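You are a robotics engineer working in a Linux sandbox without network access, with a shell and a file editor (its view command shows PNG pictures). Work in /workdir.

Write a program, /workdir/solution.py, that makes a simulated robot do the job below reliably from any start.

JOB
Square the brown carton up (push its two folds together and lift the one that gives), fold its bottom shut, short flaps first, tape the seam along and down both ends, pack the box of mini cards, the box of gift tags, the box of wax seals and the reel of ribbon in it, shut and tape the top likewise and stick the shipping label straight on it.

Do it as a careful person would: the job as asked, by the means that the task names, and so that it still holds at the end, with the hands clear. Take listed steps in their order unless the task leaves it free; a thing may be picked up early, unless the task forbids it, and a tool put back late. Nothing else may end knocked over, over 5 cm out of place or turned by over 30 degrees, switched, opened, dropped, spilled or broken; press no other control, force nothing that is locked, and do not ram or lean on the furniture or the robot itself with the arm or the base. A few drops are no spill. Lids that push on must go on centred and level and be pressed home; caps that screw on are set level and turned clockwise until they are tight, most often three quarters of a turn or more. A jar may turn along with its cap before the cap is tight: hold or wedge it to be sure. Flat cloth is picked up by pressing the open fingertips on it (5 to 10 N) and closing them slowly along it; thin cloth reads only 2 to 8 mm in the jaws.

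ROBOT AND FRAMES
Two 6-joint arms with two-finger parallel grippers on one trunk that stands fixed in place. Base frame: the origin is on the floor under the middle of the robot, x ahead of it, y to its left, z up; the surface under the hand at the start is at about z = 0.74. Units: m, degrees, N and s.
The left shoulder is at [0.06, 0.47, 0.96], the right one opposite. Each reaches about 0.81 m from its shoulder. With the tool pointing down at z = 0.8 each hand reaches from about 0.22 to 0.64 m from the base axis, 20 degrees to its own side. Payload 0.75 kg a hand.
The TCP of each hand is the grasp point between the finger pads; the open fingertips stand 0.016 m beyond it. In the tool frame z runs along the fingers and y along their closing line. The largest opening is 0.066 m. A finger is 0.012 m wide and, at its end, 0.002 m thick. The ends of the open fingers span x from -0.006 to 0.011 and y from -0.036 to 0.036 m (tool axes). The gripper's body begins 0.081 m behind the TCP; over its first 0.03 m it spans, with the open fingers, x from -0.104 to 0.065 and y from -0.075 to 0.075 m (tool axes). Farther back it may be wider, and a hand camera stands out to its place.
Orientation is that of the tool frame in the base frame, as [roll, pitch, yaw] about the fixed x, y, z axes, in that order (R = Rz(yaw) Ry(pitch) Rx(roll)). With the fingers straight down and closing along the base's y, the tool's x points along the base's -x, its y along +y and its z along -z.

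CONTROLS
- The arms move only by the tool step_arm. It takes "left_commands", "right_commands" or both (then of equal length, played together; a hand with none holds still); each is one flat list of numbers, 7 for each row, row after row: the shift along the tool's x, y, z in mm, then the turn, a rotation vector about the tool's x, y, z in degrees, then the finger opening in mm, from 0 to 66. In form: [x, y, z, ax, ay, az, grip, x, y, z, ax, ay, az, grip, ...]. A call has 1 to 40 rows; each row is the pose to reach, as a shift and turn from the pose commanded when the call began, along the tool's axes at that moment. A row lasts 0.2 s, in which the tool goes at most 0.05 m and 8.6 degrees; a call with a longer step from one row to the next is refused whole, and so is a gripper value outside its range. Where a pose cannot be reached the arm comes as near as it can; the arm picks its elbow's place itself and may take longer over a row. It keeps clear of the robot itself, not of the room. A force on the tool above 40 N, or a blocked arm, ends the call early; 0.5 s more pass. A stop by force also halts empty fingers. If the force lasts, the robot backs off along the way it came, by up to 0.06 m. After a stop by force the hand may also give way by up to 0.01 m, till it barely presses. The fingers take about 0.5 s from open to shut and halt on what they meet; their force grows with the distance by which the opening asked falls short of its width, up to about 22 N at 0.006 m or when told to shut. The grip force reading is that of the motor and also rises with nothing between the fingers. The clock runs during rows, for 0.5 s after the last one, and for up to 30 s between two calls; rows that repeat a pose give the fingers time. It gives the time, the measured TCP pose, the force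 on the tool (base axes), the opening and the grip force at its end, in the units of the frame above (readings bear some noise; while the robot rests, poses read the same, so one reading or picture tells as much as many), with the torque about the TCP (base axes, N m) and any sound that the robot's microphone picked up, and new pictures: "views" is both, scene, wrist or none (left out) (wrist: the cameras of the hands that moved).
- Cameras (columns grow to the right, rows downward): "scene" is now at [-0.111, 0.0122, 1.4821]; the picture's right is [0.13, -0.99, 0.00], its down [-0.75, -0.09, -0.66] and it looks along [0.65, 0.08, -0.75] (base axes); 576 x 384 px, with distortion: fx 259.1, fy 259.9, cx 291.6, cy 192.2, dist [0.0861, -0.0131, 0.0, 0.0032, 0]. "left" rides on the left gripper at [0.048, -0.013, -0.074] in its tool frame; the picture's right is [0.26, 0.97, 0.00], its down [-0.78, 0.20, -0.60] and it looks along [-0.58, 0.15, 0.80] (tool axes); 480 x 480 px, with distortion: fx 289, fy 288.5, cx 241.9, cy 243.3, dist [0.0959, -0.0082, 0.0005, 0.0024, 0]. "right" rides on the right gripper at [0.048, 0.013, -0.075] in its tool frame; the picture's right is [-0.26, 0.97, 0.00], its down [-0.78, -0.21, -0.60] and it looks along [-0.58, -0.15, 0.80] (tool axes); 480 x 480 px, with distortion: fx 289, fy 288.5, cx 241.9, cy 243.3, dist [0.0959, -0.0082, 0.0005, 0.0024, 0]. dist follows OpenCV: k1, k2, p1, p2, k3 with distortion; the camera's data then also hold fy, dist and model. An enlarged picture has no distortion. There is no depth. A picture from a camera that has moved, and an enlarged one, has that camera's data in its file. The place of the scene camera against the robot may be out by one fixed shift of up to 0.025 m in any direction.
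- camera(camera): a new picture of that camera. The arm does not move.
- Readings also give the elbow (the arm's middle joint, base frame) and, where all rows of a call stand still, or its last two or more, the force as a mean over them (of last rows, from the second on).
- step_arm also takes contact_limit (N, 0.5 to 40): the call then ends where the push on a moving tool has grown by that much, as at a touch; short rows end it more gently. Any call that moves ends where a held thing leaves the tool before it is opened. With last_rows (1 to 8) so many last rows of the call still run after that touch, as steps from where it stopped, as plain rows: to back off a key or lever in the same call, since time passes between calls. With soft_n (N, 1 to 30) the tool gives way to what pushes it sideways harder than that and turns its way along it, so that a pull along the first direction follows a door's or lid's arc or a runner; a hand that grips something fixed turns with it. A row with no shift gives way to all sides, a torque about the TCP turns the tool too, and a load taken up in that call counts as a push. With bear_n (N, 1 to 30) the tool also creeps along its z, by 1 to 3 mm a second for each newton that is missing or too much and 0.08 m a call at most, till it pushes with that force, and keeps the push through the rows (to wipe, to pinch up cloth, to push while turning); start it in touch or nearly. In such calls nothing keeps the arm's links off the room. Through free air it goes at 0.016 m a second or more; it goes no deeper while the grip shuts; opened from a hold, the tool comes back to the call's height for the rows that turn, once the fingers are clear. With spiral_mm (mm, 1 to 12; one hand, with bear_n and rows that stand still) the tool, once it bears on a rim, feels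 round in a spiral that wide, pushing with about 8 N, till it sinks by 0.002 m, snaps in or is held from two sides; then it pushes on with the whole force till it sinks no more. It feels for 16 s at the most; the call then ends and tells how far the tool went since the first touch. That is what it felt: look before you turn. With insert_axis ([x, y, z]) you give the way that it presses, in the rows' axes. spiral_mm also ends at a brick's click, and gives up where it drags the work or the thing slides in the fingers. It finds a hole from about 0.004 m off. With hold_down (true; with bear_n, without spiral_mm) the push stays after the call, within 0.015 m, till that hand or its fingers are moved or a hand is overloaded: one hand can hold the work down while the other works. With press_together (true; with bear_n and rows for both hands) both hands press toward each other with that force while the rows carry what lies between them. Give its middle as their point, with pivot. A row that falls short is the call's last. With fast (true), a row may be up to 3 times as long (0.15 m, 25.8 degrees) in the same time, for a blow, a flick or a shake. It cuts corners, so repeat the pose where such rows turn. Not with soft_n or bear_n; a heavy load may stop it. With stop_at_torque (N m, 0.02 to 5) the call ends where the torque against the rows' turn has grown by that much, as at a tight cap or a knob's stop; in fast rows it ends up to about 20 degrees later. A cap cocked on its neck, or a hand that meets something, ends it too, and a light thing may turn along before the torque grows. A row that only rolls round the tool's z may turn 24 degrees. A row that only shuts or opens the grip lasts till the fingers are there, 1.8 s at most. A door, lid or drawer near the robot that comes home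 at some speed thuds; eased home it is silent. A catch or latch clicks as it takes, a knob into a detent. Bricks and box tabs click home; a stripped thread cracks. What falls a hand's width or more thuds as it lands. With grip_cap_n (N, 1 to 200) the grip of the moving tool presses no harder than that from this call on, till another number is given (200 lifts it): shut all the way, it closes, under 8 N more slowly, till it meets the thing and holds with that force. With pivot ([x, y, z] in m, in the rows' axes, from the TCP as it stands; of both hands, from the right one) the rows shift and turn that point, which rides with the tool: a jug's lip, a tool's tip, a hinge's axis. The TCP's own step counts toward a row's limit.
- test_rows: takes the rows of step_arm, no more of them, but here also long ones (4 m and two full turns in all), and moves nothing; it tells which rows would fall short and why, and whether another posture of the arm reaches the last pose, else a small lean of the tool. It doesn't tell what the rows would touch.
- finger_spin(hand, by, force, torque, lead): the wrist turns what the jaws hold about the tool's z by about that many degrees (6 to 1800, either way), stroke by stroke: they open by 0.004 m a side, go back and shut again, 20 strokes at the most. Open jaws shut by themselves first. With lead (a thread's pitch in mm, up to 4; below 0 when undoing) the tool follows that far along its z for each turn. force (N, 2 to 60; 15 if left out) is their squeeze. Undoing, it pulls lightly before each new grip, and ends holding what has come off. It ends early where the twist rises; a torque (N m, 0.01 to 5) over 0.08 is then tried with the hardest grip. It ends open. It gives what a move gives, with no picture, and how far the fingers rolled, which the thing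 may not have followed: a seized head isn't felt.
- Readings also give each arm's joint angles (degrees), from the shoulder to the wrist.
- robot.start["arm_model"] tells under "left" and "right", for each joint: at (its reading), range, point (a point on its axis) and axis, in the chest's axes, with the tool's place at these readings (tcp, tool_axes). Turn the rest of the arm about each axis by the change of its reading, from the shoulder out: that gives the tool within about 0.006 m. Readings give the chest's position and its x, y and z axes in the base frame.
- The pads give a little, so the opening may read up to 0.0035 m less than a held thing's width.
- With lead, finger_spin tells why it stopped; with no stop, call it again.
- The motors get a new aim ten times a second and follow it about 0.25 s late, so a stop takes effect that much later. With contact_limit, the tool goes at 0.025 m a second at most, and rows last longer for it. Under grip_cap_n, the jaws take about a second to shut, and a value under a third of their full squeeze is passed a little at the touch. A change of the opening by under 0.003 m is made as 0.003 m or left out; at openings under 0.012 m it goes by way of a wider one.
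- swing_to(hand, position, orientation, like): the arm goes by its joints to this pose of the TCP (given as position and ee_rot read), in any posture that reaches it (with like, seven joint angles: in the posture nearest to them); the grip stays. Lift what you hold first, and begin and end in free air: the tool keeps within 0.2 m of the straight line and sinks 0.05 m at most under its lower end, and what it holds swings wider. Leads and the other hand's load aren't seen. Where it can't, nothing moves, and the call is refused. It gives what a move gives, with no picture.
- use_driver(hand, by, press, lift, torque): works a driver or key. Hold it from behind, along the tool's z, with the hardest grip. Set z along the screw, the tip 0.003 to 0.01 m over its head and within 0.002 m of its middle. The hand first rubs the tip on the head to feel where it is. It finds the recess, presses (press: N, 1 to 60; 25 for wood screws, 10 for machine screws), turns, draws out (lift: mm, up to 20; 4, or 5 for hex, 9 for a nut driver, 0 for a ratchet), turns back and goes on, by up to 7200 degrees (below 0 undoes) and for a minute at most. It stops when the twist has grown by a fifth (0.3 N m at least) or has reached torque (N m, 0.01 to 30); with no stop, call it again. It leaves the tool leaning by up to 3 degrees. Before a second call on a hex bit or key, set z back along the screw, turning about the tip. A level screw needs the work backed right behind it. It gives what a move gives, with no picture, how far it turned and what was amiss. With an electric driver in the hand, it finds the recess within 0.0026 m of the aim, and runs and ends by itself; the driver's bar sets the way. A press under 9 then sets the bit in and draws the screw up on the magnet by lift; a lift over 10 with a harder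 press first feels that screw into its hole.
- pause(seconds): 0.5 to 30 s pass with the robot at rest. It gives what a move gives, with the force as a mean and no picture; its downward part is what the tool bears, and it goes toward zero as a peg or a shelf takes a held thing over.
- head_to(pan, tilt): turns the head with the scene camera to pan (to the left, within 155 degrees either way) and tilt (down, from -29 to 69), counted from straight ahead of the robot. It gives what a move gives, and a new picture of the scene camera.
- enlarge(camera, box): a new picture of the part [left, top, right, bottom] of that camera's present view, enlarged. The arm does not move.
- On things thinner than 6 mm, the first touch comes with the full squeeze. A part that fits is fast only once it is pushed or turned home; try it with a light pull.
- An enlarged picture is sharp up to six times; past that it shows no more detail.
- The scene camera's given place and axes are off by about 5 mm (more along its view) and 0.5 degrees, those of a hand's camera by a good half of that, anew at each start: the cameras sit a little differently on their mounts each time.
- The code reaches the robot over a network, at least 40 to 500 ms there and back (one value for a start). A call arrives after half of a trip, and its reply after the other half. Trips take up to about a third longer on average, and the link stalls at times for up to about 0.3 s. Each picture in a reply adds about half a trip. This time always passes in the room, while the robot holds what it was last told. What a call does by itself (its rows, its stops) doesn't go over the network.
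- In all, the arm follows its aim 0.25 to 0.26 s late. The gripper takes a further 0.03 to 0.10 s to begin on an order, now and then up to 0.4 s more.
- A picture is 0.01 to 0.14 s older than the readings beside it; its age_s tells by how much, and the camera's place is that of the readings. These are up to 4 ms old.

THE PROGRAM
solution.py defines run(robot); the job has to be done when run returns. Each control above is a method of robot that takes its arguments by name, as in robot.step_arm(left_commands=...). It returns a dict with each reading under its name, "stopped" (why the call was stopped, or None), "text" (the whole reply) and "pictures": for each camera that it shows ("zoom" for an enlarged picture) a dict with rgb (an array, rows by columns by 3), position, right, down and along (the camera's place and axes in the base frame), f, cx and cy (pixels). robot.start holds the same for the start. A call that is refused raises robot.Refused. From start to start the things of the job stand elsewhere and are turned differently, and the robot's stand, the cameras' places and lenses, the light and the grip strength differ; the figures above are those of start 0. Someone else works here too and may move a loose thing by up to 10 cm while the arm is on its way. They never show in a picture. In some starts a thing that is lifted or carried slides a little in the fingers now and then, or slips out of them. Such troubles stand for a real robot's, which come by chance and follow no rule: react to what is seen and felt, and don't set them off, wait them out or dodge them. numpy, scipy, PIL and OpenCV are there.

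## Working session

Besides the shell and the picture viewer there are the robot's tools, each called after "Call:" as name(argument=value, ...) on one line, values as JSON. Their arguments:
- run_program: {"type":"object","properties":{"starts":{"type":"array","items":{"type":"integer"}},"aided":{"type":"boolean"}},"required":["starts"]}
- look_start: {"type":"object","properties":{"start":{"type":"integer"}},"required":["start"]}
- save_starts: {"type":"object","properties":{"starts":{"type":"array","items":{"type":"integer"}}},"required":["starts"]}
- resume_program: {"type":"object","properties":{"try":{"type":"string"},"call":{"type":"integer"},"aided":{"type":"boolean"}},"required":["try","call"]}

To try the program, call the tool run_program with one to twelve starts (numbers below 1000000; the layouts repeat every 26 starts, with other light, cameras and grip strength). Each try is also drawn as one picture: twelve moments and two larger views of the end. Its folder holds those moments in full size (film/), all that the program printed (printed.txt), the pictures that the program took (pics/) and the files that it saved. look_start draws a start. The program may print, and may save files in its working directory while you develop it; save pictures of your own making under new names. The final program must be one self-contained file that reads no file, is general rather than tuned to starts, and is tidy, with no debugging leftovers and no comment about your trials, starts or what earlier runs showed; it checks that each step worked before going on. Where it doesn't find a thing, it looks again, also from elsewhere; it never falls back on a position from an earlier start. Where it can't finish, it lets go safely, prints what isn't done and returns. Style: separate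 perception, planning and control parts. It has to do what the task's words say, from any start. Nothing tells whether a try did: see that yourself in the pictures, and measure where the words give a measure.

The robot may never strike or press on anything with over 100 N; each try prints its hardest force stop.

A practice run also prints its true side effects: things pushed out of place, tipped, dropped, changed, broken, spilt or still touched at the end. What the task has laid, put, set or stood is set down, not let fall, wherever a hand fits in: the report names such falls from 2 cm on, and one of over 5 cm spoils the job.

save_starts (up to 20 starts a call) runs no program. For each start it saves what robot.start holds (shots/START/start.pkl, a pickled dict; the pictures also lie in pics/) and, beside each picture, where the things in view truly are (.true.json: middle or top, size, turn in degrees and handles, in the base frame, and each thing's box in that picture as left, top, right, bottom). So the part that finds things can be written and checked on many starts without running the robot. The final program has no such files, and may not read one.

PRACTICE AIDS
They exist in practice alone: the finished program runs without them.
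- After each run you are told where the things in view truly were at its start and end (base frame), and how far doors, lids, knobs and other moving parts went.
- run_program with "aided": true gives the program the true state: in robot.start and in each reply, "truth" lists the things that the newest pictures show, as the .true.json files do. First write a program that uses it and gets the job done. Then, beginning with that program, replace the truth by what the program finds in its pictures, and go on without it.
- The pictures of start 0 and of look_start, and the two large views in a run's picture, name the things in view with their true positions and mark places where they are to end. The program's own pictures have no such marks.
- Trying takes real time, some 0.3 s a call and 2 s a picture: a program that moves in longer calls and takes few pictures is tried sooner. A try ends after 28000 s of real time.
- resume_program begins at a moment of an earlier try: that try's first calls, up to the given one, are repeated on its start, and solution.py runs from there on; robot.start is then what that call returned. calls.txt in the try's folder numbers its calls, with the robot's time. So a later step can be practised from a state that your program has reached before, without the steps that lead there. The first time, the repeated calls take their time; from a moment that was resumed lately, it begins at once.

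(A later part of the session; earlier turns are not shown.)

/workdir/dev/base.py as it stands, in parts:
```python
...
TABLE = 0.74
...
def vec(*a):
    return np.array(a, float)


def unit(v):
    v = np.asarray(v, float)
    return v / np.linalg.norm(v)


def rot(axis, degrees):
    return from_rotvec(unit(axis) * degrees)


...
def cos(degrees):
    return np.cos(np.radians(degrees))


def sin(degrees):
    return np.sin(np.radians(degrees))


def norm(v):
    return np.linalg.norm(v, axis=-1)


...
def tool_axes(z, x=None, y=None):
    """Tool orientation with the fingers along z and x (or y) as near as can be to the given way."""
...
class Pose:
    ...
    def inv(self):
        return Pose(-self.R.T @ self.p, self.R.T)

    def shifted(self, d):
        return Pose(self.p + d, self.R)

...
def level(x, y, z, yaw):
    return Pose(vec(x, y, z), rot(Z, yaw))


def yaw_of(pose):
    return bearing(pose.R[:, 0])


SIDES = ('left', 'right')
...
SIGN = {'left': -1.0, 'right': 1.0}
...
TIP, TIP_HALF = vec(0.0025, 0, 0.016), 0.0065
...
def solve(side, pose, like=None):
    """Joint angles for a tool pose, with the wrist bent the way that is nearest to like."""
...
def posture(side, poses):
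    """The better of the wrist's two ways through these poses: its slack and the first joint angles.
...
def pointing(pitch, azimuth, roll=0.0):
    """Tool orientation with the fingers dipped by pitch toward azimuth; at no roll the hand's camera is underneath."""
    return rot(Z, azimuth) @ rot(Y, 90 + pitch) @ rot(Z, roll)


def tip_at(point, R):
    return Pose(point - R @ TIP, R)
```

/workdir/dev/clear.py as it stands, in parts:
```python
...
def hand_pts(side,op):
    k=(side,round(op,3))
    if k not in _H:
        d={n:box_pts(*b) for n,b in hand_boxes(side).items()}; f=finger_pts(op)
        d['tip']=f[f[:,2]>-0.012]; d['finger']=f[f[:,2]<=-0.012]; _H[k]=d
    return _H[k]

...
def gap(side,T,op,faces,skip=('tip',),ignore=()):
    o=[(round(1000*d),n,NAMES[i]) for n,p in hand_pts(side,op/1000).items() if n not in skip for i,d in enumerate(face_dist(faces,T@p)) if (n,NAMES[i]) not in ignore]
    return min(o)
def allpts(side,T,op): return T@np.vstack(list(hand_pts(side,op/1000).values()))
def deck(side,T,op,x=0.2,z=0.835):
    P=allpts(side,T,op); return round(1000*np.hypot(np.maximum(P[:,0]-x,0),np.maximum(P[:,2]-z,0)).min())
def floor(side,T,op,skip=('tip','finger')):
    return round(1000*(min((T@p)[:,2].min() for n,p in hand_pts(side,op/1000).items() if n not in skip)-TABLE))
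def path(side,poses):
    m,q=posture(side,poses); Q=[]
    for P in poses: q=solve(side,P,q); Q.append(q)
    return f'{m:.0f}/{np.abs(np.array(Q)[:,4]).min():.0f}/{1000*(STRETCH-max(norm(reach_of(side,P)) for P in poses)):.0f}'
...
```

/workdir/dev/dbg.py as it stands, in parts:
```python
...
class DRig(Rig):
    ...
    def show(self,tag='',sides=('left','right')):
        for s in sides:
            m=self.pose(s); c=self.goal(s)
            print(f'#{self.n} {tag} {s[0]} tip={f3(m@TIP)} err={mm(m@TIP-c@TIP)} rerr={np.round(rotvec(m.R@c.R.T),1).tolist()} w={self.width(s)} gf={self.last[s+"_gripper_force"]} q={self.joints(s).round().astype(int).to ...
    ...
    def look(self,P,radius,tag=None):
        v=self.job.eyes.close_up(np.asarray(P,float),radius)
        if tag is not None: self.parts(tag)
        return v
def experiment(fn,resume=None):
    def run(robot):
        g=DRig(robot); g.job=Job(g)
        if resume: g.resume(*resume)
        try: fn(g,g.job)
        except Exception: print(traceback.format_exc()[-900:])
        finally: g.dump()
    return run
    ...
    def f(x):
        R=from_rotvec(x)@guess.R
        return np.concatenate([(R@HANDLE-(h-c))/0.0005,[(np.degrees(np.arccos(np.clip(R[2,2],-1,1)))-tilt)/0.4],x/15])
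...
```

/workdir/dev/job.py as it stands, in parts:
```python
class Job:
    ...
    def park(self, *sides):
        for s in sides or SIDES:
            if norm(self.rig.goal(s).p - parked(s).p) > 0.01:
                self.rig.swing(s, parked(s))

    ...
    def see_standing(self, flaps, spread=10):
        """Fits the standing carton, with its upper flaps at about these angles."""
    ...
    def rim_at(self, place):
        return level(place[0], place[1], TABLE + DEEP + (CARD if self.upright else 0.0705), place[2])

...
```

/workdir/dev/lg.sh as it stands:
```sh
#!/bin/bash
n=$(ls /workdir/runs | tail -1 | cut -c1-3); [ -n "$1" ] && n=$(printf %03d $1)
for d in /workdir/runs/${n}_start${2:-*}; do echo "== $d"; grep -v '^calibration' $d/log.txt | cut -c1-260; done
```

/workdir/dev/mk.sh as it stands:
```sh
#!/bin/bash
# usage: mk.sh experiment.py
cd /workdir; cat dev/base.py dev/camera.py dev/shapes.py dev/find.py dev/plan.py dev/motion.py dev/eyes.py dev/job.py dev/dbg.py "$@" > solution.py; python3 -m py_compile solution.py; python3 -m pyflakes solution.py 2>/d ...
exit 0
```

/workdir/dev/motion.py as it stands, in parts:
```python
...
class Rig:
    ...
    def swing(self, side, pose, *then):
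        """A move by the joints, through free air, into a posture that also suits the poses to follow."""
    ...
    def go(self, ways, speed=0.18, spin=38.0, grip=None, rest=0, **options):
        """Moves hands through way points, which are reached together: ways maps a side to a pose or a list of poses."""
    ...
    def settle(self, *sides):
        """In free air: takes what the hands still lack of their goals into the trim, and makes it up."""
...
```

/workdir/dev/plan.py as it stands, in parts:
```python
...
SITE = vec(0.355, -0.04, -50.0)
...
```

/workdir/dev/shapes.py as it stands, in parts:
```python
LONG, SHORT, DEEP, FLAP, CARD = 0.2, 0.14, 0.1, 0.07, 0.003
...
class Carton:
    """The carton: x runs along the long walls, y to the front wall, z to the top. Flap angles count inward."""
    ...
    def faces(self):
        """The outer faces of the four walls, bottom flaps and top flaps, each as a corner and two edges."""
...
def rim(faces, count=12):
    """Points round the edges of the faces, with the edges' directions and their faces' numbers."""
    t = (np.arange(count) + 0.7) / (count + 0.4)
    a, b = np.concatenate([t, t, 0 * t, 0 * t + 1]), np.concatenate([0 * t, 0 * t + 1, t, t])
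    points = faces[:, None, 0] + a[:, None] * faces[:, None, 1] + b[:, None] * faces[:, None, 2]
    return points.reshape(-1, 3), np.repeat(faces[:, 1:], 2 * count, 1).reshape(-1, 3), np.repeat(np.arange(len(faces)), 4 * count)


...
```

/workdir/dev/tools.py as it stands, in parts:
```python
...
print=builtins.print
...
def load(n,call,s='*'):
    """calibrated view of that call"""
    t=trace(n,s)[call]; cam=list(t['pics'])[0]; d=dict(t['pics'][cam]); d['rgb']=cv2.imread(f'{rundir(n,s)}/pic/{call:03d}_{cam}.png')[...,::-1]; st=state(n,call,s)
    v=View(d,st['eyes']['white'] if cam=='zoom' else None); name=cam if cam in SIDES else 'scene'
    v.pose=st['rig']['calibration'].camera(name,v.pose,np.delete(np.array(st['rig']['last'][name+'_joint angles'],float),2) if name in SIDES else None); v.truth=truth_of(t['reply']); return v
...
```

View /workdir/runs/076_start16/film/11_357s.png

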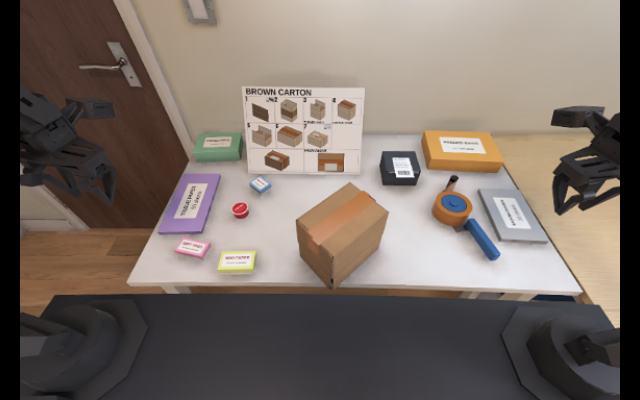

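```bash
cd /workdir && cat dev/tools.py && cat > /tmp/f.py <<'E'
exec(open('/workdir/dev/clear.py').read())
L=pickle.load(open('/workdir/dev/layouts.pkl','rb'))
def feeder(P,s):
    x,y,yaw=L[s]['L']; F=level(x,y,0,yaw+90); P=F.inv()@P
    return round(1000*norm(np.maximum(np.abs(P-vec(0.02,0,0.7775))-vec(0.07,0.06,0.0375),0)).min())
AX=0.012
def poses(a,b,d,n=19):
    out=[]
    for t in np.linspace(0,1,n):
        x,y,yaw=a+t*(b-a); R=rot(Z,yaw)@rot(X,180+180*d*t)
        h=np.interp(180*t,(0,30,90,180),(0.1085+0.015,0.15,0.135,0.065+0.02))
        out.append(Pose(vec(x,y,TABLE+h)-R@(AX*Z),R))
    return out
S=np.array([0.355,-0.04,-50])
for d in (1,-1):
  for y0 in (0,30,-30,180,150,210):
   for pp,pa in ((35,-20),(40,-35)):
    C=poses(S,S+[0.01,0,0],d); TR=[];TL=[]
    for c in C:
        y=c.R@rot(X,y0)@Y; z=pointing(pp,yaw_of(c)+180+pa)[:,2]; z=unit(z-y*(y@z))
        R=tool_axes(z,y=y); n=-c.R[:,0]
        TR.append(tip_at(c@vec(0.103,0,AX),R))
        R=pointing(42,yaw_of(c)-25); TL.append(tip_at(c@vec(-0.103,0,AX)+TIP_HALF*R[:,0],R))
    F=[Carton(c,90,[90]*4,[0]*4).faces() for c in C]
    P=np.vstack([allpts('right',T,0.066) for T in TR])
    print(d,y0,pp,pa,f"R {path('right',TR)} floor {min(floor('right',T,0.066) for T in TR)} gap {min(gap('right',T,66,f)[0] for T,f in zip(TR,F))} feeder {[feeder(P,s) for s in (6,22,23,10,15)]} | L {path('left',TL)} deck {min(deck('left',T,0) for T in TL)} gap {min(gap('left',T,0,f)[0] for T,f in zip(TL,F))} xmin {min(rim(f)[0][:,0].min() for f in F):.3f} low {min(rim(f)[0][:,2].min() for f in F)-TABLE:.3f}")
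E
python3 /tmp/f.py
```

```text
import sys,json,pickle,glob
exec(''.join(open('/workdir/dev/'+f+'.py').read() for f in ('base','camera','shapes','find','plan','motion','eyes','job','dbg')))
print=builtins.print
def load_png(path):
    d=json.load(open(path[:-4]+'.json')); d['rgb']=cv2.imread(path)[...,::-1]; return View(d)
def rundir(n,s='*'): return sorted(glob.glob(f'/workdir/runs/{n:03d}_start{s}'))[0]
def trace(n,s='*'): return {t['n']:t for t in pickle.load(open(rundir(n,s)+'/trace.pkl','rb'))}
def state(n,call,s='*'): return unpack(pickle.load(open(rundir(n,s)+'/state.pkl','rb'))[call])
def load(n,call,s='*'):
    """calibrated view of that call"""
    t=trace(n,s)[call]; cam=list(t['pics'])[0]; d=dict(t['pics'][cam]); d['rgb']=cv2.imread(f'{rundir(n,s)}/pic/{call:03d}_{cam}.png')[...,::-1]; st=state(n,call,s)
    v=View(d,st['eyes']['white'] if cam=='zoom' else None); name=cam if cam in SIDES else 'scene'
    v.pose=st['rig']['calibration'].camera(name,v.pose,np.delete(np.array(st['rig']['last'][name+'_joint angles'],float),2) if name in SIDES else None); v.truth=truth_of(t['reply']); return v
def rectify(v,O,ex,ey,xr,yr,res=0.0004,grid=0.01):
    xs=np.arange(xr[0],xr[1],res); ys=np.arange(yr[1],yr[0],-res)
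    P=O+xs[None,:,None]*ex+ys[:,None,None]*ey
    uv=v.project(P).astype(np.float32)
    im=cv2.remap(np.ascontiguousarray(v.rgb),uv[...,0],uv[...,1],cv2.INTER_CUBIC)
    if grid:
        for gx in np.arange(np.ceil(xr[0]/grid),xr[1]/grid):
            for gy in np.arange(np.ceil(yr[0]/grid),yr[1]/grid):
                u,w=int(round((gx*grid-xr[0])/res)),int(round((yr[1]-gy*grid)/res))
                big=gx%5==0 and gy%5==0
                cv2.circle(im,(u,w),2 if big else 0,(255,0,0) if big else (0,255,0),-1)
                if big: cv2.putText(im,f'{int(gx)},{int(gy)}',(u+2,w-2),0,0.35,(255,0,0))
    return im
def out(im,name='m'): cv2.imwrite(f'/workdir/out/{name}.png',np.ascontiguousarray(im[...,::-1]))
def draw(v,faces,im=None,col=(0,255,0),reach=0.004,k=1):
    im=np.ascontiguousarray(v.rgb).copy() if im is None else im
    if k!=1 and im.shape==v.rgb.shape: im=cv2.resize(im,None,fx=k,fy=k,interpolation=cv2.INTER_CUBIC)
    use,n,px,w,sc=match_edges(v,faces,reach); P=v.project(rim(faces)[0][use])
    for a,b,ww in zip(P,px,w):
        cv2.circle(im,tuple(np.round((a+.5)*k*4-2).astype(int)),5,col if ww>0.2 else (255,0,0),-1,cv2.LINE_AA,2)
    return im
def dots(v,pts,im=None,col=(0,255,0)):
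    im=np.ascontiguousarray(v.rgb).copy() if im is None else im
    for a in v.project(np.reshape(pts,(-1,3))): cv2.circle(im,tuple(np.round(a*4).clip(-1e5,1e5).astype(int)),5,col,-1,cv2.LINE_AA,2)
    return im
def sheet(ims,cols,name='m',size=None):
    size=size or ims[0].shape[1::-1]; ims=[cv2.resize(i,size,interpolation=cv2.INTER_AREA) for i in ims]; ims+=[0*ims[0]]*(-len(ims)%cols)
    out(np.vstack([np.hstack(ims[i:i+cols]) for i in range(0,len(ims),cols)]),name)
def layout(s):
    T={}
    for f in glob.glob(f'/workdir/shots/{s}/pics/*.true.json'): T.update({x['name']:x for x in json.load(open(f))['things']})
    return T
1 0 35 -20 R -5/65/17 floor 42 gap 14 feeder [0, 1, 0, 54, 74] | L 48/14/258 deck 30 gap 12 xmin 0.221 low 0.010
1 0 40 -35 R -5/50/16 floor 33 gap 8 feeder [0, 2, 0, 54, 74] | L 48/14/258 deck 30 gap 12 xmin 0.221 low 0.010
1 30 35 -20 R -6/64/20 floor 55 gap 14 feeder [0, 13, 3, 63, 87] | L 48/14/258 deck 30 gap 12 xmin 0.221 low 0.010
1 30 40 -35 R -6/50/18 floor 47 gap 8 feeder [0, 13, 4, 64, 86] | L 48/14/258 deck 30 gap 12 xmin 0.221 low 0.010
1 -30 35 -20 R -5/65/13 floor 25 gap 14 feeder [0, 0, 0, 41, 61] | L 48/14/258 deck 30 gap 12 xmin 0.221 low 0.010
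1 -30 40 -35 R -5/50/13 floor 17 gap 8 feeder [0, 0, 0, 41, 63] | L 48/14/258 deck 30 gap 12 xmin 0.221 low 0.010
1 180 35 -20 R 1/65/15 floor 41 gap 16 feeder [0, 2, 0, 51, 70] | L 48/14/258 deck 30 gap 12 xmin 0.221 low 0.010
1 180 40 -35 R 1/51/15 floor 32 gap 11 feeder [0, 2, 0, 54, 73] | L 48/14/258 deck 30 gap 12 xmin 0.221 low 0.010
1 150 35 -20 R -2/65/11 floor 24 gap 17 feeder [0, 0, 0, 37, 59] | L 48/14/258 deck 30 gap 12 xmin 0.221 low 0.010
1 150 40 -35 R -2/51/12 floor 16 gap 11 feeder [0, 0, 0, 41, 60] | L 48/14/258 deck 30 gap 12 xmin 0.221 low 0.010
1 210 35 -20 R 4/64/18 floor 54 gap 14 feeder [0, 11, 3, 64, 82] | L 48/14/258 deck 30 gap 12 xmin 0.221 low 0.010
1 210 40 -35 R 4/50/17 floor 46 gap 8 feeder [0, 11, 4, 65, 86] | L 48/14/258 deck 30 gap 12 xmin 0.221 low 0.010
-1 0 35 -20 R 7/64/23 floor 54 gap 16 feeder [0, 21, 0, 62, 87] | L 48/14/258 deck 30 gap 12 xmin 0.197 low 0.010
-1 0 40 -35 R 8/49/21 floor 49 gap 11 feeder [0, 24, 12, 74, 98] | L 48/14/258 deck 30 gap 12 xmin 0.197 low 0.010
-1 30 35 -20 R 5/64/21 floor 41 gap 14 feeder [0, 14, 2, 52, 78] | L 48/14/258 deck 30 gap 12 xmin 0.197 low 0.010
-1 30 40 -35 R 6/49/20 floor 36 gap 8 feeder [0, 20, 7, 68, 92] | L 48/14/258 deck 30 gap 12 xmin 0.197 low 0.010
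-1 -30 35 -20 R 2/64/16 floor 33 gap 17 feeder [0, 0, 0, 52, 72] | L 48/14/258 deck 30 gap 12 xmin 0.197 low 0.010
-1 -30 40 -35 R 2/50/13 floor 41 gap 11 feeder [0, 0, 0, 52, 76] | L 48/14/258 deck 30 gap 12 xmin 0.197 low 0.010
-1 180 35 -20 R -6/64/25 floor 55 gap 14 feeder [0, 21, 13, 74, 93] | L 48/14/258 deck 30 gap 12 xmin 0.197 low 0.010
-1 180 40 -35 R -6/49/23 floor 50 gap 8 feeder [0, 22, 12, 74, 100] | L 48/14/258 deck 30 gap 12 xmin 0.197 low 0.010
-1 150 35 -20 R -5/64/15 floor 61 gap 14 feeder [0, 0, 0, 53, 78] | L 48/14/258 deck 30 gap 12 xmin 0.197 low 0.010
-1 150 40 -35 R -5/50/12 floor 57 gap 8 feeder [0, 0, 3, 52, 84] | L 48/14/258 deck 30 gap 12 xmin 0.197 low 0.010
-1 210 35 -20 R -6/63/23 floor 41 gap 14 feeder [0, 14, 7, 67, 87] | L 48/14/258 deck 30 gap 12 xmin 0.197 low 0.010
-1 210 40 -35 R -6/49/21 floor 37 gap 8 feeder [0, 18, 5, 68, 93] | L 48/14/258 deck 30 gap 12 xmin 0.197 low 0.010
```

```bash
cd /workdir && cat > /tmp/f.py <<'E'
exec(open('/workdir/dev/clear.py').read())
L=pickle.load(open('/workdir/dev/layouts.pkl','rb'))
def feeder(P,s):
    x,y,yaw=L[s]['L']; F=level(x,y,0,yaw+90); P=F.inv()@P
    return round(1000*norm(np.maximum(np.abs(P-vec(0.02,0,0.7775))-vec(0.07,0.06,0.0375),0)).min())
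AX=0.012
def poses(a,b,mid,d,n=19):
    out=[]
    for t in np.linspace(0,1,n):
        x,y,yaw=a+t*(b-a)+mid*min(1,3*t,3*(1-t)); R=rot(Z,yaw)@rot(X,180+180*d*t)
        h=np.interp(180*t,(0,10,30,90,170,180),(0.1085,0.135,0.15,0.14,0.095,0.065))
        out.append(Pose(vec(x,y,TABLE+h)-R@(AX*Z),R))
    return out
S=np.array([0.355,-0.04,-50])
res=[]
for d in (1,-1):
  for y0 in range(0,360,30):
   for pp,pa,mid in ((35,-25,(0.02,0,0)),(40,-35,(0.02,0,0)),(35,-20,(0.02,0.01,-20))):
    C=poses(S,S+[0.01,0,0],np.array(mid),d); TR=[];TL=[]
    for c in C:
        y=c.R@rot(X,y0)@Y; z=pointing(pp,yaw_of(c)+pa)[:,2]; z=unit(z-y*(y@z))
        R=tool_axes(z,y=y)
        TL.append(tip_at(c@vec(-0.103,0,AX),R))
        R=pointing(48,yaw_of(c)+180-25); TR.append(tip_at(c@vec(0.103,0,AX)+TIP_HALF*R[:,0],R))
    F=[Carton(c,90,[90]*4,[0]*4).faces() for c in C]
    P=np.vstack([allpts('right',T,0.0) for T in TR])
    dk=min(deck('left',T,0.066) for T in TL)
    if dk>8: print(d,y0,pp,pa,mid[2],f"L {path('left',TL)} deck {dk} floor {min(floor('left',T,0.066) for T in TL)} gap {min(gap('left',T,66,f)[0] for T,f in zip(TL,F))} | R {path('right',TR)} feeder {[feeder(P,s) for s in (6,22,23)]} gap {min(gap('right',T,0,f)[0] for T,f in zip(TR,F))} xmin {min(rim(f)[0][:,0].min() for f in F):.3f}")
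E
python3 /tmp/f.py
```

```text
(no output)
```

```bash
cd /workdir && cat > /tmp/f.py <<'E'
exec(open('/workdir/dev/clear.py').read())
L=pickle.load(open('/workdir/dev/layouts.pkl','rb'))
def feeder(P,s):
    x,y,yaw=L[s]['L']; F=level(x,y,0,yaw+90); P=F.inv()@P
    return round(1000*norm(np.maximum(np.abs(P-vec(0.02,0,0.7775))-vec(0.07,0.06,0.0375),0)).min())
AX=0.012
def poses(a,b,mid,d,n=19):
    out=[]
    for t in np.linspace(0,1,n):
        x,y,yaw=a+t*(b-a)+mid*min(1,3*t,3*(1-t)); R=rot(Z,yaw)@rot(X,180+180*d*t)
        h=np.interp(180*t,(0,10,30,90,170,180),(0.1085,0.135,0.15,0.14,0.095,0.065))
        out.append(Pose(vec(x,y,TABLE+h)-R@(AX*Z),R))
    return out
S=np.array([0.355,-0.04,-50])
for d in (1,-1):
  for y0 in range(0,360,30):
   for pp,pa,mid in ((42,-25,(0.01,0.03,-20)),(42,-25,(0.01,0.04,-30))):
    C=poses(S,S+[0.01,0,0],np.array(mid),d); TR=[];TL=[]
    for c in C:
        y=c.R@rot(X,y0)@Y; z=pointing(pp,yaw_of(c)+180+pa)[:,2]; z=unit(z-y*(y@z))
        R=tool_axes(z,y=y)
        TR.append(tip_at(c@vec(0.103,0,AX),R))
        R=pointing(40,yaw_of(c)-30); TL.append(tip_at(c@vec(-0.103,0,AX)+TIP_HALF*R[:,0],R))
    F=[Carton(c,90,[90]*4,[0]*4).faces() for c in C]
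    P=np.vstack([allpts('right',T,0.066) for T in TR]); fd=[feeder(P,s) for s in (6,22,23)]
    if min(fd)>3: print(d,y0,pp,pa,mid[2],f"R {path('right',TR)} floor {min(floor('right',T,0.066) for T in TR)} gap {min(gap('right',T,66,f)[0] for T,f in zip(TR,F))} feeder {fd} | L {path('left',TL)} deck {min(deck('left',T,0) for T in TL)} gap {min(gap('left',T,0,f)[0] for T,f in zip(TL,F))} xmin {min(rim(f)[0][:,0].min() for f in F):.3f}")
E
python3 /tmp/f.py; python3 - <<'E'
import pickle,numpy as np
np.set_printoptions(precision=2,suppress=True,linewidth=200)
L=pickle.load(open('/workdir/dev/layouts.pkl','rb'))
for s,l in L.items(): print(s,'C',np.round(l['C'],2),'G',np.round(l['G'],2),'L',np.round(l['L'],2),' '.join('(%.2f,%.2f,%d)'%tuple(v) for v in (l['goods'].values() if isinstance(l['goods'],dict) else l['goods'])))
E
```

```text
0 C [  0.35  -0.1  -62.  ] G [ 0.47 -0.48 11.26] L [  0.63  -0.29 -82.  ] (0.41,0.16,94) (0.32,0.25,62) (0.57,0.16,-81) (0.53,-0.03,-16)
1 C [  0.38  -0.24 -99.  ] G [ 0.43 -0.5   9.  ] L [  0.75  -0.33 -80.  ] (0.33,0.11,-104) (0.49,0.18,73) (0.54,0.06,40) (0.39,0.00,98)
2 C [  0.45  -0.08 -78.  ] G [ 0.47 -0.33 13.  ] L [  0.73  -0.28 -64.  ] (0.51,0.18,76) (0.63,0.07,83) (0.33,0.33,154) (0.56,0.31,-2)
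3 C [  0.42  -0.12 -58.  ] G [ 0.55 -0.53  1.02] L [   0.68   -0.35 -103.  ] (0.63,-0.11,-97) (0.32,0.13,-93) (0.46,0.20,-14) (0.51,0.11,3)
4 C [  0.37  -0.13 -78.  ] G [ 0.51 -0.46  2.1 ] L [  0.6   -0.26 -87.  ] (0.35,0.12,-110) (0.53,0.01,-109) (0.41,0.26,-23) (0.47,0.15,36)
5 C [  0.36  -0.13 -94.  ] G [ 0.41 -0.4   1.  ] L [  0.64  -0.35 -68.  ] (0.39,0.14,-2) (0.35,0.26,112) (0.59,0.01,-1) (0.57,0.22,12)
6 C [  0.36   0.04 100.  ] G [ 0.45 -0.42  6.72] L [  0.5   -0.26 -79.  ] (0.58,0.30,-97) (0.34,0.31,127) (0.47,0.27,-109) (0.55,0.15,1)
7 C [  0.38  -0.06 -72.  ] G [ 0.41 -0.32  2.  ] L [  0.67  -0.21 -83.  ] (0.38,0.35,-80) (0.46,0.29,-86) (0.59,0.32,143) (0.38,0.21,164)
8 C [  0.44  -0.12 -90.  ] G [ 0.48 -0.46 11.95] L [  0.65  -0.32 -90.  ] (0.47,0.12,-113) (0.34,0.24,-122) (0.50,0.23,-17) (0.61,0.20,108)
9 C [  0.48  -0.06 -80.  ] G [ 0.5  -0.37  6.86] L [  0.69  -0.2  -83.  ] (0.38,0.23,-88) (0.47,0.34,-128) (0.37,0.42,40) (0.66,0.20,37)
10 C [   0.47   -0.01 -105.  ] G [ 0.56 -0.32  7.  ] L [  0.67  -0.16 -84.  ] (0.47,0.26,179) (0.47,0.36,-52) (0.59,0.34,84) (0.59,0.23,47)
11 C [ 0.38 -0.13 55.  ] G [ 0.41 -0.46 -2.  ] L [  0.65  -0.31 -95.  ] (0.32,0.15,-89) (0.54,0.13,100) (0.57,0.28,147) (0.43,0.20,-24)
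12 C [   0.47   -0.06 -106.  ] G [ 0.48 -0.41 12.6 ] L [  0.65  -0.27 -90.  ] (0.31,0.30,-149) (0.43,0.29,-95) (0.47,0.18,6) (0.62,0.25,29)
13 C [  0.42  -0.09 -92.  ] G [ 0.48 -0.41  4.12] L [  0.69  -0.29 -90.  ] (0.50,0.30,-173) (0.42,0.12,-11) (0.58,0.22,156) (0.42,0.21,-16)
14 C [  0.42  -0.12 -72.  ] G [ 0.58 -0.47 -4.24] L [  0.72  -0.3  -80.  ] (0.47,0.14,-96) (0.39,0.32,-178) (0.53,0.25,-17) (0.65,0.18,-68)
15 C [   0.42    0.01 -119.  ] G [ 0.46 -0.38  6.58] L [  0.7   -0.16 -86.  ] (0.40,0.29,-4) (0.36,0.40,-88) (0.51,0.26,136) (0.61,0.20,155)
16 C [  0.44  -0.07 -90.  ] G [ 0.47 -0.42 10.  ] L [  0.65  -0.27 -90.  ] (0.30,0.24,-88) (0.34,0.38,-103) (0.61,0.23,-131) (0.49,0.28,-41)
17 C [  0.41  -0.14 -81.  ] G [ 0.45 -0.42 -8.  ] L [  0.74  -0.28 -72.  ] (0.33,0.15,-33) (0.44,0.11,-84) (0.60,0.27,-174) (0.31,0.30,-80)
18 C [  0.38  -0.08 -80.  ] G [ 0.51 -0.41 -6.29] L [  0.63  -0.24 -74.  ] (0.44,0.19,2) (0.32,0.21,162) (0.45,0.32,-107) (0.56,0.15,114)
19 C [  0.45  -0.17 -98.  ] G [ 0.48 -0.45 17.07] L [   0.75   -0.34 -112.  ] (0.41,0.14,-112) (0.32,0.32,-54) (0.62,0.21,-16) (0.52,0.18,124)
20 C [   0.37   -0.09 -103.  ] G [ 0.48 -0.35 27.  ] L [  0.71  -0.27 -77.  ] (0.40,0.22,-89) (0.34,0.32,3) (0.49,0.31,-117) (0.55,0.17,-145)
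21 C [  0.51  -0.19 -74.  ] G [ 0.45 -0.49  5.67] L [  0.74  -0.29 -98.  ] (0.60,0.24,9) (0.38,0.28,2) (0.51,0.11,-168) (0.38,0.13,120)
22 C [   0.41    0.03 -116.  ] G [ 0.44 -0.28  5.99] L [  0.61  -0.11 -88.  ] (0.59,0.36,-78) (0.34,0.41,163) (0.34,0.29,140) (0.48,0.27,150)
23 C [ 0.39  0.   -5.  ] G [ 0.43 -0.38 11.37] L [  0.6   -0.22 -90.  ] (0.32,0.28,-104) (0.54,0.29,-87) (0.46,0.23,78) (0.37,0.38,98)
24 C [   0.42   -0.19 -121.  ] G [ 0.44 -0.48 10.  ] L [  0.76  -0.34 -90.  ] (0.38,0.09,27) (0.39,0.20,-13) (0.56,0.18,-176) (0.57,0.08,-109)
25 C [  0.4   -0.07 -69.  ] G [ 0.53 -0.45  5.94] L [  0.63  -0.24 -90.  ] (0.37,0.23,90) (0.60,0.24,-33) (0.47,0.21,-157) (0.55,0.07,-123)
```

```bash
cd /workdir && sed -i 's/if min(fd)>3: print/if y0%90==0: print/' /tmp/f.py && python3 /tmp/f.py
```

```text
1 0 42 -25 -20 R 9/42/49 floor 46 gap 10 feeder [0, 27, 0] | L 43/23/220 deck 10 gap 11 xmin 0.230
1 0 42 -25 -30 R 15/35/64 floor 46 gap 10 feeder [0, 38, 0] | L 43/23/186 deck 10 gap 11 xmin 0.232
1 90 42 -25 -20 R 10/37/78 floor -10 gap 13 feeder [0, 24, 0] | L 43/23/220 deck 10 gap 11 xmin 0.230
1 90 42 -25 -30 R 10/26/112 floor -10 gap 13 feeder [0, 24, 0] | L 43/23/186 deck 10 gap 11 xmin 0.232
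1 180 42 -25 -20 R 14/42/47 floor 45 gap 11 feeder [0, 27, 15] | L 43/23/220 deck 10 gap 11 xmin 0.230
1 180 42 -25 -30 R 19/35/63 floor 45 gap 11 feeder [0, 37, 29] | L 43/23/186 deck 10 gap 11 xmin 0.232
1 270 42 -25 -20 R 6/36/75 floor -10 gap 10 feeder [0, 29, 13] | L 43/23/220 deck 10 gap 11 xmin 0.230
1 270 42 -25 -30 R 10/25/108 floor -10 gap 10 feeder [0, 29, 13] | L 43/23/186 deck 10 gap 11 xmin 0.232
-1 0 42 -25 -20 R 19/42/53 floor 58 gap 11 feeder [0, 44, 0] | L 43/23/220 deck 10 gap 11 xmin 0.209
-1 0 42 -25 -30 R 20/37/68 floor 58 gap 11 feeder [0, 44, 0] | L 43/23/186 deck 10 gap 11 xmin 0.214
-1 90 42 -25 -20 R 6/37/66 floor -10 gap 10 feeder [0, 14, 0] | L 43/23/220 deck 10 gap 11 xmin 0.209
-1 90 42 -25 -30 R 10/25/97 floor -10 gap 10 feeder [0, 17, 0] | L 43/23/186 deck 10 gap 11 xmin 0.214
-1 180 42 -25 -20 R 7/42/55 floor 58 gap 10 feeder [0, 41, 40] | L 43/23/220 deck 10 gap 11 xmin 0.209
-1 180 42 -25 -30 R 13/36/69 floor 58 gap 10 feeder [2, 41, 40] | L 43/23/186 deck 10 gap 11 xmin 0.214
-1 270 42 -25 -20 R 10/37/69 floor -10 gap 13 feeder [0, 22, 3] | L 43/23/220 deck 10 gap 11 xmin 0.209
-1 270 42 -25 -30 R 10/25/100 floor -10 gap 13 feeder [0, 29, 13] | L 43/23/186 deck 10 gap 11 xmin 0.214
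```

```bash
cd /workdir && cat > /tmp/g.py <<'E'
exec(open('/tmp/f.py').read().split('for d in')[0])
C=poses(S,S+[0.01,0,0],np.array((0.01,0.04,-30)),-1)
for c in C:
    y=c.R@rot(X,180)@Y; z=pointing(42,yaw_of(c)+180-25)[:,2]; z=unit(z-y*(y@z)); R=tool_axes(z,y=y); T=tip_at(c@vec(0.103,0,AX),R)
    print(T, min((feeder(T@p,6),n) for n,p in hand_pts('right',0.066).items()), solve('right',T).round())
E
python3 /tmp/g.py
```

```text
P([ 0.4296 -0.1289  0.858 ] z[-0.456  0.543 -0.705] x[-0.453  0.54   0.709]) (38, 'd405') [27. 43. 74. 45. 80. 61.]
P([ 0.4253 -0.1279  0.8837] z[-0.522  0.543 -0.658] x[-0.277  0.621  0.733]) (54, 'd405') [26. 44. 70. 46. 87. 74.]
P([ 0.4204 -0.1268  0.8898] z[-0.577  0.58  -0.575] x[-0.072  0.665  0.743]) (47, 'd405') [26. 45. 70. 51. 90. 84.]
P([ 0.4144 -0.1255  0.8955] z[-0.599  0.655 -0.46 ] x[0.159 0.661 0.734]) (40, 'd405') [24. 45. 73. 58. 92. 91.]
P([ 0.4071 -0.1238  0.8917] z[-0.564  0.761 -0.321] x[0.405 0.593 0.696]) (24, 'd405') [23. 45. 80. 67. 90. 95.]
P([ 0.3984 -0.1213  0.8879] z[-0.45   0.876 -0.174] x[0.642 0.452 0.619]) (19, 'rail') [22. 44. 91. 79. 86. 96.]
P([ 0.3882 -0.1175  0.8845] z[-0.252  0.967 -0.046] x[0.833 0.241 0.498]) (2, 'rail') [ 23.  42. 105.  95.  83.  94.]
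P([ 0.3857 -0.1175  0.8819] z[-0.082  0.996  0.033] x[0.938 0.066 0.34 ]) (2, 'rail') [ 24.  42. 113. 108.  83.  95.]
P([ 0.3833 -0.1171  0.8805] z[0.1   0.994 0.048] x[ 0.98  -0.107  0.167]) (23, 'rail') [ 27.  40. 120. 122.  82.  97.]
P([ 0.3813 -0.1162  0.88  ] z[ 0.259  0.966 -0.   ] x[ 0.966 -0.259 -0.   ]) (46, 'cube') [ 31.  36. 127. 135.  78. 102.]
P([ 0.3802 -0.1153  0.8762] z[ 0.371  0.924 -0.093] x[ 0.913 -0.381 -0.147]) (50, 'cube') [ 35.  32. 131. 144.  71. 108.]
P([ 0.38   -0.1143  0.8728] z[ 0.431  0.877 -0.21 ] x[ 0.837 -0.476 -0.27 ]) (60, 'cube') [ 38.  28. 132. 150.  60. 116.]
P([ 0.3806 -0.1134  0.8694] z[ 0.442  0.832 -0.335] x[ 0.75  -0.547 -0.372]) (69, 'cube') [ 39.  24. 132. 151.  48. 125.]
P([ 0.39   -0.118   0.8659] z[ 0.339  0.824 -0.454] x[ 0.707 -0.541 -0.455]) (61, 'cube') [ 36.  22. 127. 131.  39. 146.]
P([ 0.3997 -0.1217  0.8621] z[ 0.205  0.805 -0.557] x[ 0.663 -0.533 -0.525]) (53, 'cube') [ 32.  23. 120. 104.  36. 174.]
P([ 0.4095 -0.1243  0.8579] z[ 0.049  0.768 -0.639] x[ 0.618 -0.526 -0.584]) (46, 'cube') [  30.   26.  111.   78.   41. -160.]
P([ 0.4192 -0.1259  0.8533] z[-0.119  0.711 -0.693] x[ 0.569 -0.524 -0.634]) (43, 'cube') [  28.   31.  100.   61.   51. -141.]
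P([ 0.4285 -0.1265  0.8481] z[-0.29   0.635 -0.716] x[ 0.515 -0.527 -0.676]) (41, 'cube') [  27.   38.   87.   51.   65. -129.]
P([ 0.4374 -0.1262  0.8181] z[-0.456  0.543 -0.705] x[ 0.453 -0.54  -0.709]) (12, 'cube') [  27.   49.   72.   45.   77. -121.]
```

```bash
cd /workdir && cat >> dev/plan.py <<'E'


AXLE = 0.012 * Z


def turning_over(start, site):
    """The carton's poses from standing upside down to standing upright on the site, turned about a line through its short walls."""
    aside = vec(0.375, -0.01, -82)
    steps = [(start, 0, 0.1085), (start, 0, 0.135), (aside, 0, 0.14)] \
        + [(aside, angle, np.interp(angle, (0, 40, 100, 180), (0.14, 0.155, 0.145, 0.095))) for angle in range(10, 181, 10)] \
        + [(site, 180, 0.09), (site, 180, 0.064)]
    return [Pose(vec(*place[:2], TABLE + height), rot(Z, place[2]) @ rot(X, 180 - angle)) @ Pose(-AXLE) for place, angle, height in steps]


def turning_pose(carton, side, gap):
    """The left fingertip as a pivot on one short wall, or both right fingertips on the other, turning with the carton."""
    point = carton @ (AXLE + SIGN[side] * (LONG / 2 + CARD + gap) * X)
    if side == 'left':
        R = pointing(43, yaw_of(carton) - 32)
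        return tip_at(point + TIP_HALF * R[:, 0], R)
    lean = 40 * carton.R[2, 2]
    return tip_at(point + TIP_HALF * abs(sin(lean)) * carton.R[:, 0], carton.R @ tool_axes(vec(-cos(lean), 0, -sin(lean)), x=-Z))
E
cat > /tmp/g.py <<'E'
exec(open('/tmp/f.py').read().split('AX=')[0])
C=turning_over(SITE,SITE+(0.01,0,0))
TL=[turning_pose(c,'left',0) for c in C]; TR=[turning_pose(c,'right',0) for c in C]
F=[Carton(c,90,[90]*4,[0]*4).faces() for c in C]
P=np.vstack([allpts('right',T,0.066) for T in TR]); fd=[feeder(P,s) for s in (6,22,23)]
print(f"R {path('right',TR)} floor {min(floor('right',T,0.066) for T in TR)} gap {min(gap('right',T,66,f) for T,f in zip(TR,F))} feeder {fd} | L {path('left',TL)} deck {min(deck('left',T,0) for T in TL)} gap {min(gap('left',T,0,f) for T,f in zip(TL,F))} xmin {min(rim(f)[0][:,0].min() for f in F):.3f} low",[round(1000*(rim(f)[0][:,2].min()-TABLE)) for f in F])
q=posture('right',TR)[1]
for T in TR: q=solve('right',T,q); print(q.round(),end=' ')
E
python3 /tmp/g.py
```

```text
R 19/41/70 floor 67 gap (18, 'finger', 'wallR') feeder [3, 32, 27] | L 38/21/158 deck 15 gap (9, 'finger', 'wallL') xmin 0.234 low [0, 26, 31, 24, 21, 21, 25, 28, 34, 44, 58, 74, 62, 49, 38, 30, 25, 22, 22, 25, 30, 25, -1]
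[  25.   45.   73. -132.  -82. -121.] [  25.   43.   72. -132.  -85. -118.] [  28.   23.  108. -114.  -52. -115.] [  27.   26.  102. -118.  -60. -104.] [  25.   30.   97. -118.  -68.  -96.] [  24.   33.   94. -116.  -75.  -89.] [  23.   37.   92. -112.  -80.  -84.] [  22.   39.   93. -106.  -84.  -79.] [  21.   41.   95. -100.  -86.  -75.] [ 21.  42.  99. -93. -86. -71.] [ 21.  42. 105. -85. -86. -67.] [ 22.  40. 111. -78. -83. -62.] [ 23.  38. 117. -70. -80. -56.] [ 25.  35. 122. -64. -74. -49.] [ 27.  31. 125. -60. -67. -41.] [ 28.  28. 127. -59. -58. -30.] [ 30.  25. 126. -63. -50. -16.] [ 30.  23. 123. -72. -43.   2.] [ 30.  24. 119. -86. -41.  23.] [  30.   25.  114. -100.  -43.   43.] [  29.   29.  108. -109.  -49.   58.] [  25.   49.   70. -132.  -82.   59.] [  25.   51.   70. -131.  -81.   57.] 
```

```bash
cd /workdir && python3 - <<'E'
s=open('dev/job.py').read()
s+='''

    def turn_over(self):
        """Takes the carton between the hands by its short walls, turns it over and sets it down."""
        rig = self.rig
        poses = turning_over(vec(*self.rim.p[:2], yaw_of(self.rim)), SITE + (0.01, 0, 0))
        ways = {s: [turning_pose(pose, s, -0.012) for pose in poses] for s in SIDES}
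        for s in SIDES:
            rig.swing(s, turning_pose(poses[0], s, 0.04).shifted(0.1 * Z), *ways[s])
            rig.go({s: turning_pose(poses[0], s, 0.015)}, grip=66 * (s == 'right'))
        rig.settle(*SIDES)
        rig.go({s: ways[s][0] for s in SIDES}, speed=0.03)
        rig.show('squeeze'); rig.look(self.rim.p, 0.22, 'squeeze')
        for a, b in ((1, 3), (3, 8), (8, 12), (12, 17), (17, 21), (21, 22)):
            rig.go({s: ways[s][a:b] for s in SIDES}, speed=0.07, spin=25)
            rig.show('roll'); rig.look(self.rim.p, 0.22, 'roll')
        rig.go({s: ways[s][-1] for s in SIDES}, speed=0.04)
        rig.go({s: turning_pose(poses[-1], s, 0.02) for s in SIDES}, speed=0.04)
        rig.go({s: turning_pose(poses[-1], s, 0.04).shifted(0.15 * Z) for s in SIDES})
        self.park()
        self.upright = True
        self.rim = self.rim_at(SITE)
        self.see_standing((0, 0, 0, 0), 4)
'''
open('dev/job.py','w').write(s)
E
cat > exp/a20.py <<'E'
def main(g,J):
    J.see_standing((90,92,90,92),3)
    J.turn_over()
run=experiment(main,('076_start16',219))
E
dev/mk.sh exp/a20.py
```

```text
(no output)
```

Call:
resume_program(try="076_start16", call=219, aided=true)

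```text
start 16: the program ran to its end; ended at 404 s after 28 calls; force stops 0; side effects: none; picture: runs/077_start16/film.png
truly, at the start (base frame, m): brown carton middle [0.44, 0.0, 0.741], turned -90.0 degrees; box of mini cards middle [0.299, 0.243, 0.757], turned -88.0 degrees; brown carton inside top [0.395, 0.0, 0.813], turned -90.0 degrees; box of gift tags middle [0.345, 0.384, 0.754], turned -103.0 degrees; box of wax seals middle [0.606, 0.231, 0.755], turned -131.0 degrees; reel of ribbon middle [0.492, 0.278, 0.754], turned -41.0 degrees; shipping label middle [0.648, -0.27, 0.815], turned -90.0 degrees; brown carton back bottom flap middle [0.355, -0.14, 0.75], turned to 0.0 degrees (shut 90.0, open 0.0); brown carton front bottom flap middle [0.355, 0.0, 0.741], turned to 0.0 degrees (shut 90.0, open 0.0); brown carton back wall middle [0.44, -0.14, 0.75], turned to 178.0 degrees (shut 90.0, open 0.0); brown carton left bottom flap middle [0.358, 0.03, 0.747], turned to 0.0 degrees (shut 90.0, open 0.0); brown carton left wall middle [0.44, 0.03, 0.747], turned to 2.0 degrees (shut 90.0, open 0.0); brown carton back top flap middle [0.525, -0.14, 0.75], turned to 0.0 degrees (shut 90.0, open 0.0); brown carton front top flap middle [0.525, 0.0, 0.741], turned to 0.0 degrees (shut 90.0, open 0.0); brown carton left top flap middle [0.522, 0.03, 0.747], turned to 0.0 degrees (shut 90.0, open 0.0); blue tape gun middle [0.474, -0.416, 0.769], turned 10.0 degrees
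truly, at the end (base frame, m): brown carton middle [0.414, 0.001, 0.791], turned -54.0 degrees; box of mini cards middle [0.299, 0.243, 0.757], turned -88.0 degrees; box of gift tags middle [0.345, 0.384, 0.754], turned -103.0 degrees; box of wax seals middle [0.606, 0.231, 0.755], turned -131.0 degrees; reel of ribbon middle [0.492, 0.278, 0.754], turned -41.0 degrees; shipping label middle [0.648, -0.27, 0.815], turned -90.0 degrees; brown carton back top flap middle [0.303, -0.089, 0.877], turned to 0.8 degrees (shut 90.0, open 0.0); blue tape gun middle [0.47, -0.426, 0.769], turned 13.0 degrees; brown carton right top flap middle [0.419, -0.126, 0.873], turned to -0.0 degrees (shut 90.0, open 0.0); brown carton left top flap middle [0.298, 0.038, 0.873], turned to -0.0 degrees (shut 90.0, open 0.0)
truly, parts that move: brown carton back bottom flap turns from 90 (shut) to 0 (open) degrees: 0 at the start, 0 to 90.4 on the way, 90.2 at the end; brown carton front bottom flap turns from 90 (shut) to 0 (open) degrees: 0 at the start, 0 to 90.4 on the way, 90.1 at the end; brown carton back wall turns from 90 (shut) to 0 (open) degrees: 178 at the start, 92.8 to 178 on the way, 92.8 at the end; brown carton left bottom flap turns from 90 (shut) to 0 (open) degrees: 0 at the start, 0 to 90.4 on the way, 89.9 at the end; brown carton left wall turns from 90 (shut) to 0 (open) degrees: 2 at the start, 2 to 87.2 on the way, 87.2 at the end; brown carton back top flap turns from 90 (shut) to 0 (open) degrees: 0 at the start, 0 to 0.8 on the way, 0.8 at the end; brown carton front top flap turns from 90 (shut) to 0 (open) degrees: 0 at the start, -0.2 to 2.5 on the way, 0.5 at the end; brown carton left top flap turns from 90 (shut) to 0 (open) degrees: 0 at the start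, 0 to 0 on the way, -0 at the end
```

```bash
cd /workdir && dev/lg.sh; cat dev/mm.py; ls runs/077_start16/pic
```

```text
== /workdir/runs/077_start16
#220 standing [0.3585, -0.0407] [-45.2, 92.7, 90.1, 92.0, 89.9, 92.0] 0.69 TRUE 0.3519 -0.0471 -46.2 87.2 fb=90.2 rb=91.9
#228 squeeze l tip=[0.2869, 0.0313, 0.8418] err=[-6.5, 3.1, -2.0] rerr=[0.4, 0.5, -1.0] w=0.0 gf=26.2 q=[56, 19, 121, 106, 16, -121]
#228 squeeze r tip=[0.4347, -0.1187, 0.848] err=[9.1, -10.6, -0.5] rerr=[-0.6, -0.6, -0.9] w=0.0657 gf=0.1 q=[26, 50, 65, -137, -85, -118]
#229 squeeze carton [0.301, -0.099, 0.86] -44.0 90 Bb=90.4 bw=92.8 fb=90.2 lb=90.4 lw=87.2 rb=91.9 rw=87.2
#230 roll l tip=[0.3675, 0.0934, 0.8711] err=[3.3, 9.2, -4.1] rerr=[0.8, 0.7, 0.2] w=0.0 gf=25.5 q=[33, 28, 97, 56, 61, -112]
#230 roll r tip=[0.3952, -0.1158, 0.8783] err=[7.0, -11.6, -1.7] rerr=[-0.9, -0.5, -0.4] w=0.0657 gf=0.1 q=[28, 24, 107, -118, -49, -112]
#231 roll carton [0.303, -0.026, 0.891] -80.0 91 Bb=90.3 bw=92.8 fb=90.2 lb=90.4 lw=87.2 rb=91.9 rw=87.2
#232 roll l tip=[0.3677, 0.0963, 0.8797] err=[3.5, 12.2, -8.8] rerr=[1.5, 0.8, -0.1] w=0.0 gf=25.8 q=[33, 27, 97, 54, 62, -110]
#232 roll r tip=[0.3949, -0.1115, 0.8925] err=[6.8, -8.6, -0.8] rerr=[-0.9, -0.8, -0.4] w=0.0657 gf=0.1 q=[22, 40, 92, -110, -80, -77]
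#233 roll carton [0.307, -0.024, 0.903] -79.0 92 Bb=90.3 bw=92.8 fb=90.2 lb=90.4 lw=87.2 rb=91.9 rw=87.2
#234 roll l tip=[0.3669, 0.0958, 0.877] err=[2.8, 11.7, -4.9] rerr=[1.3, 0.6, -0.2] w=0.0 gf=25.8 q=[33, 27, 97, 55, 62, -111]
#234 roll r tip=[0.3955, -0.1094, 0.8855] err=[7.8, -9.3, -1.2] rerr=[-0.3, 0.1, -0.9] w=0.0658 gf=0.0 q=[22, 41, 110, -80, -80, -60]
#235 roll carton [0.333, -0.021, 0.94] -79.0 132 Bb=90.3 fb=90.1 lb=90.4 lw=87.2 rb=91.9 rw=87.2
#236 roll l tip=[0.3663, 0.0955, 0.8505] err=[2.1, 11.4, -4.7] rerr=[1.1, 0.8, -0.3] w=0.0 gf=25.6 q=[33, 30, 98, 56, 60, -115]
#236 roll r tip=[0.3971, -0.1117, 0.8612] err=[9.0, -8.3, 1.2] rerr=[-0.2, -0.4, -1.4] w=0.0657 gf=0.2 q=[30, 25, 126, -64, -46, -15]
#237 roll carton [0.436, -0.008, 0.885] -86.0 127 Bb=90.3 bw=92.8 fb=90.1 lb=90.4 lw=87.2 rb=91.9 rw=87.2
#238 roll l tip=[0.3649, 0.0963, 0.8243] err=[0.7, 12.2, -6.0] rerr=[1.1, 0.8, -0.4] w=0.0 gf=26.1 q=[33, 34, 99, 58, 58, -118]
#238 roll r tip=[0.3935, -0.1116, 0.8354] err=[5.2, -7.4, 0.4] rerr=[-0.8, -1.0, -0.9] w=0.0657 gf=0.0 q=[30, 28, 108, -112, -45, 60]
#239 roll carton [0.442, -0.006, 0.824] -86.0 98 Bb=90.3 bw=92.8 fb=90.1 lb=90.4 lw=87.2 rb=91.9 rw=87.2
#240 roll l tip=[0.3013, 0.041, 0.8171] err=[-4.6, 6.9, -8.2] rerr=[0.9, 1.0, -1.0] w=0.0 gf=26.0 q=[52, 24, 120, 101, 23, -124]
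#240 roll r tip=[0.4349, -0.1211, 0.8315] err=[8.7, -8.2, 1.5] rerr=[-0.4, -0.7, -1.4] w=0.0657 gf=0.1 q=[25, 48, 72, -135, -78, 61]
#241 roll carton [0.416, -0.002, 0.817] -55.0 98 bw=92.8 fb=90.1 lb=90.4 lw=87.2 rb=91.9 rw=87.2
#247 standing [0.3651, -0.0379] [-52.9, 87.8, 0.9, 1.1, 0.8, -0.2] 0.8 TRUE n o   t r u t h
wall 101 s, sim 403.5 calls 247
#!/usr/bin/env python3
"""mm.py cols scale run item... : montage of pictures of a run (items: call numbers or globs)"""
import sys,glob,os
sys.path.insert(0,'/workdir/dev')
from PIL import Image, ImageDraw
cols=int(sys.argv[1]); sc=float(sys.argv[2]); run=sys.argv[3]
d=sorted(glob.glob('/workdir/runs/*'))[-1] if run=='-' else glob.glob(f'/workdir/runs/{int(run):03d}_*')[0]
ps=[]
allp=sorted(glob.glob(d+'/pic/*.png'))
for it in sys.argv[4:]:
    if it.isdigit(): ps+=sorted(glob.glob(f'{d}/pic/{int(it):03d}_*.png'))
    elif it[0]=='L': ps+=allp[-int(it[1:]):]
    elif '-' in it and it.replace('-','').isdigit():
        a,b=map(int,it.split('-')); ps+=[p for p in allp if a<=int(os.path.basename(p).split('_')[0])<=b]
    else: ps+=sorted(glob.glob(f'{d}/{it}'))
if not ps: print("no pictures"); sys.exit()
ims=[Image.open(p).convert('RGB') for p in ps]
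h=int(384*sc); w=int(576*sc)
if all(i.width==i.height for i in ims): w=h=int(480*sc)
ims=[i.resize((min(w,int(i.width*h/i.height)),min(h,int(i.height*w/i.width))),Image.LANCZOS) for i in ims]
M=Image.new('RGB',(w*cols,h*((len(ims)+cols-1)//cols)))
for k,i in enumerate(ims):
    M.paste(i,((k%cols)*w,(k//cols)*h)); ImageDraw.Draw(M).text(((k%cols)*w+3,(k//cols)*h+3),os.path.basename(ps[k]),fill=(255,0,0))
M.save('/workdir/out/m.png'); print(d,len(ims),M.size)
220_zoom.png
229_zoom.png
231_zoom.png
233_zoom.png
235_zoom.png
237_zoom.png
239_zoom.png
241_zoom.png
247_zoom.png
```

```bash
cd /workdir && dev/mm.py 3 0.7 - 220-247
```

```text
/workdir/runs/077_start16 9 (1209, 804)
```

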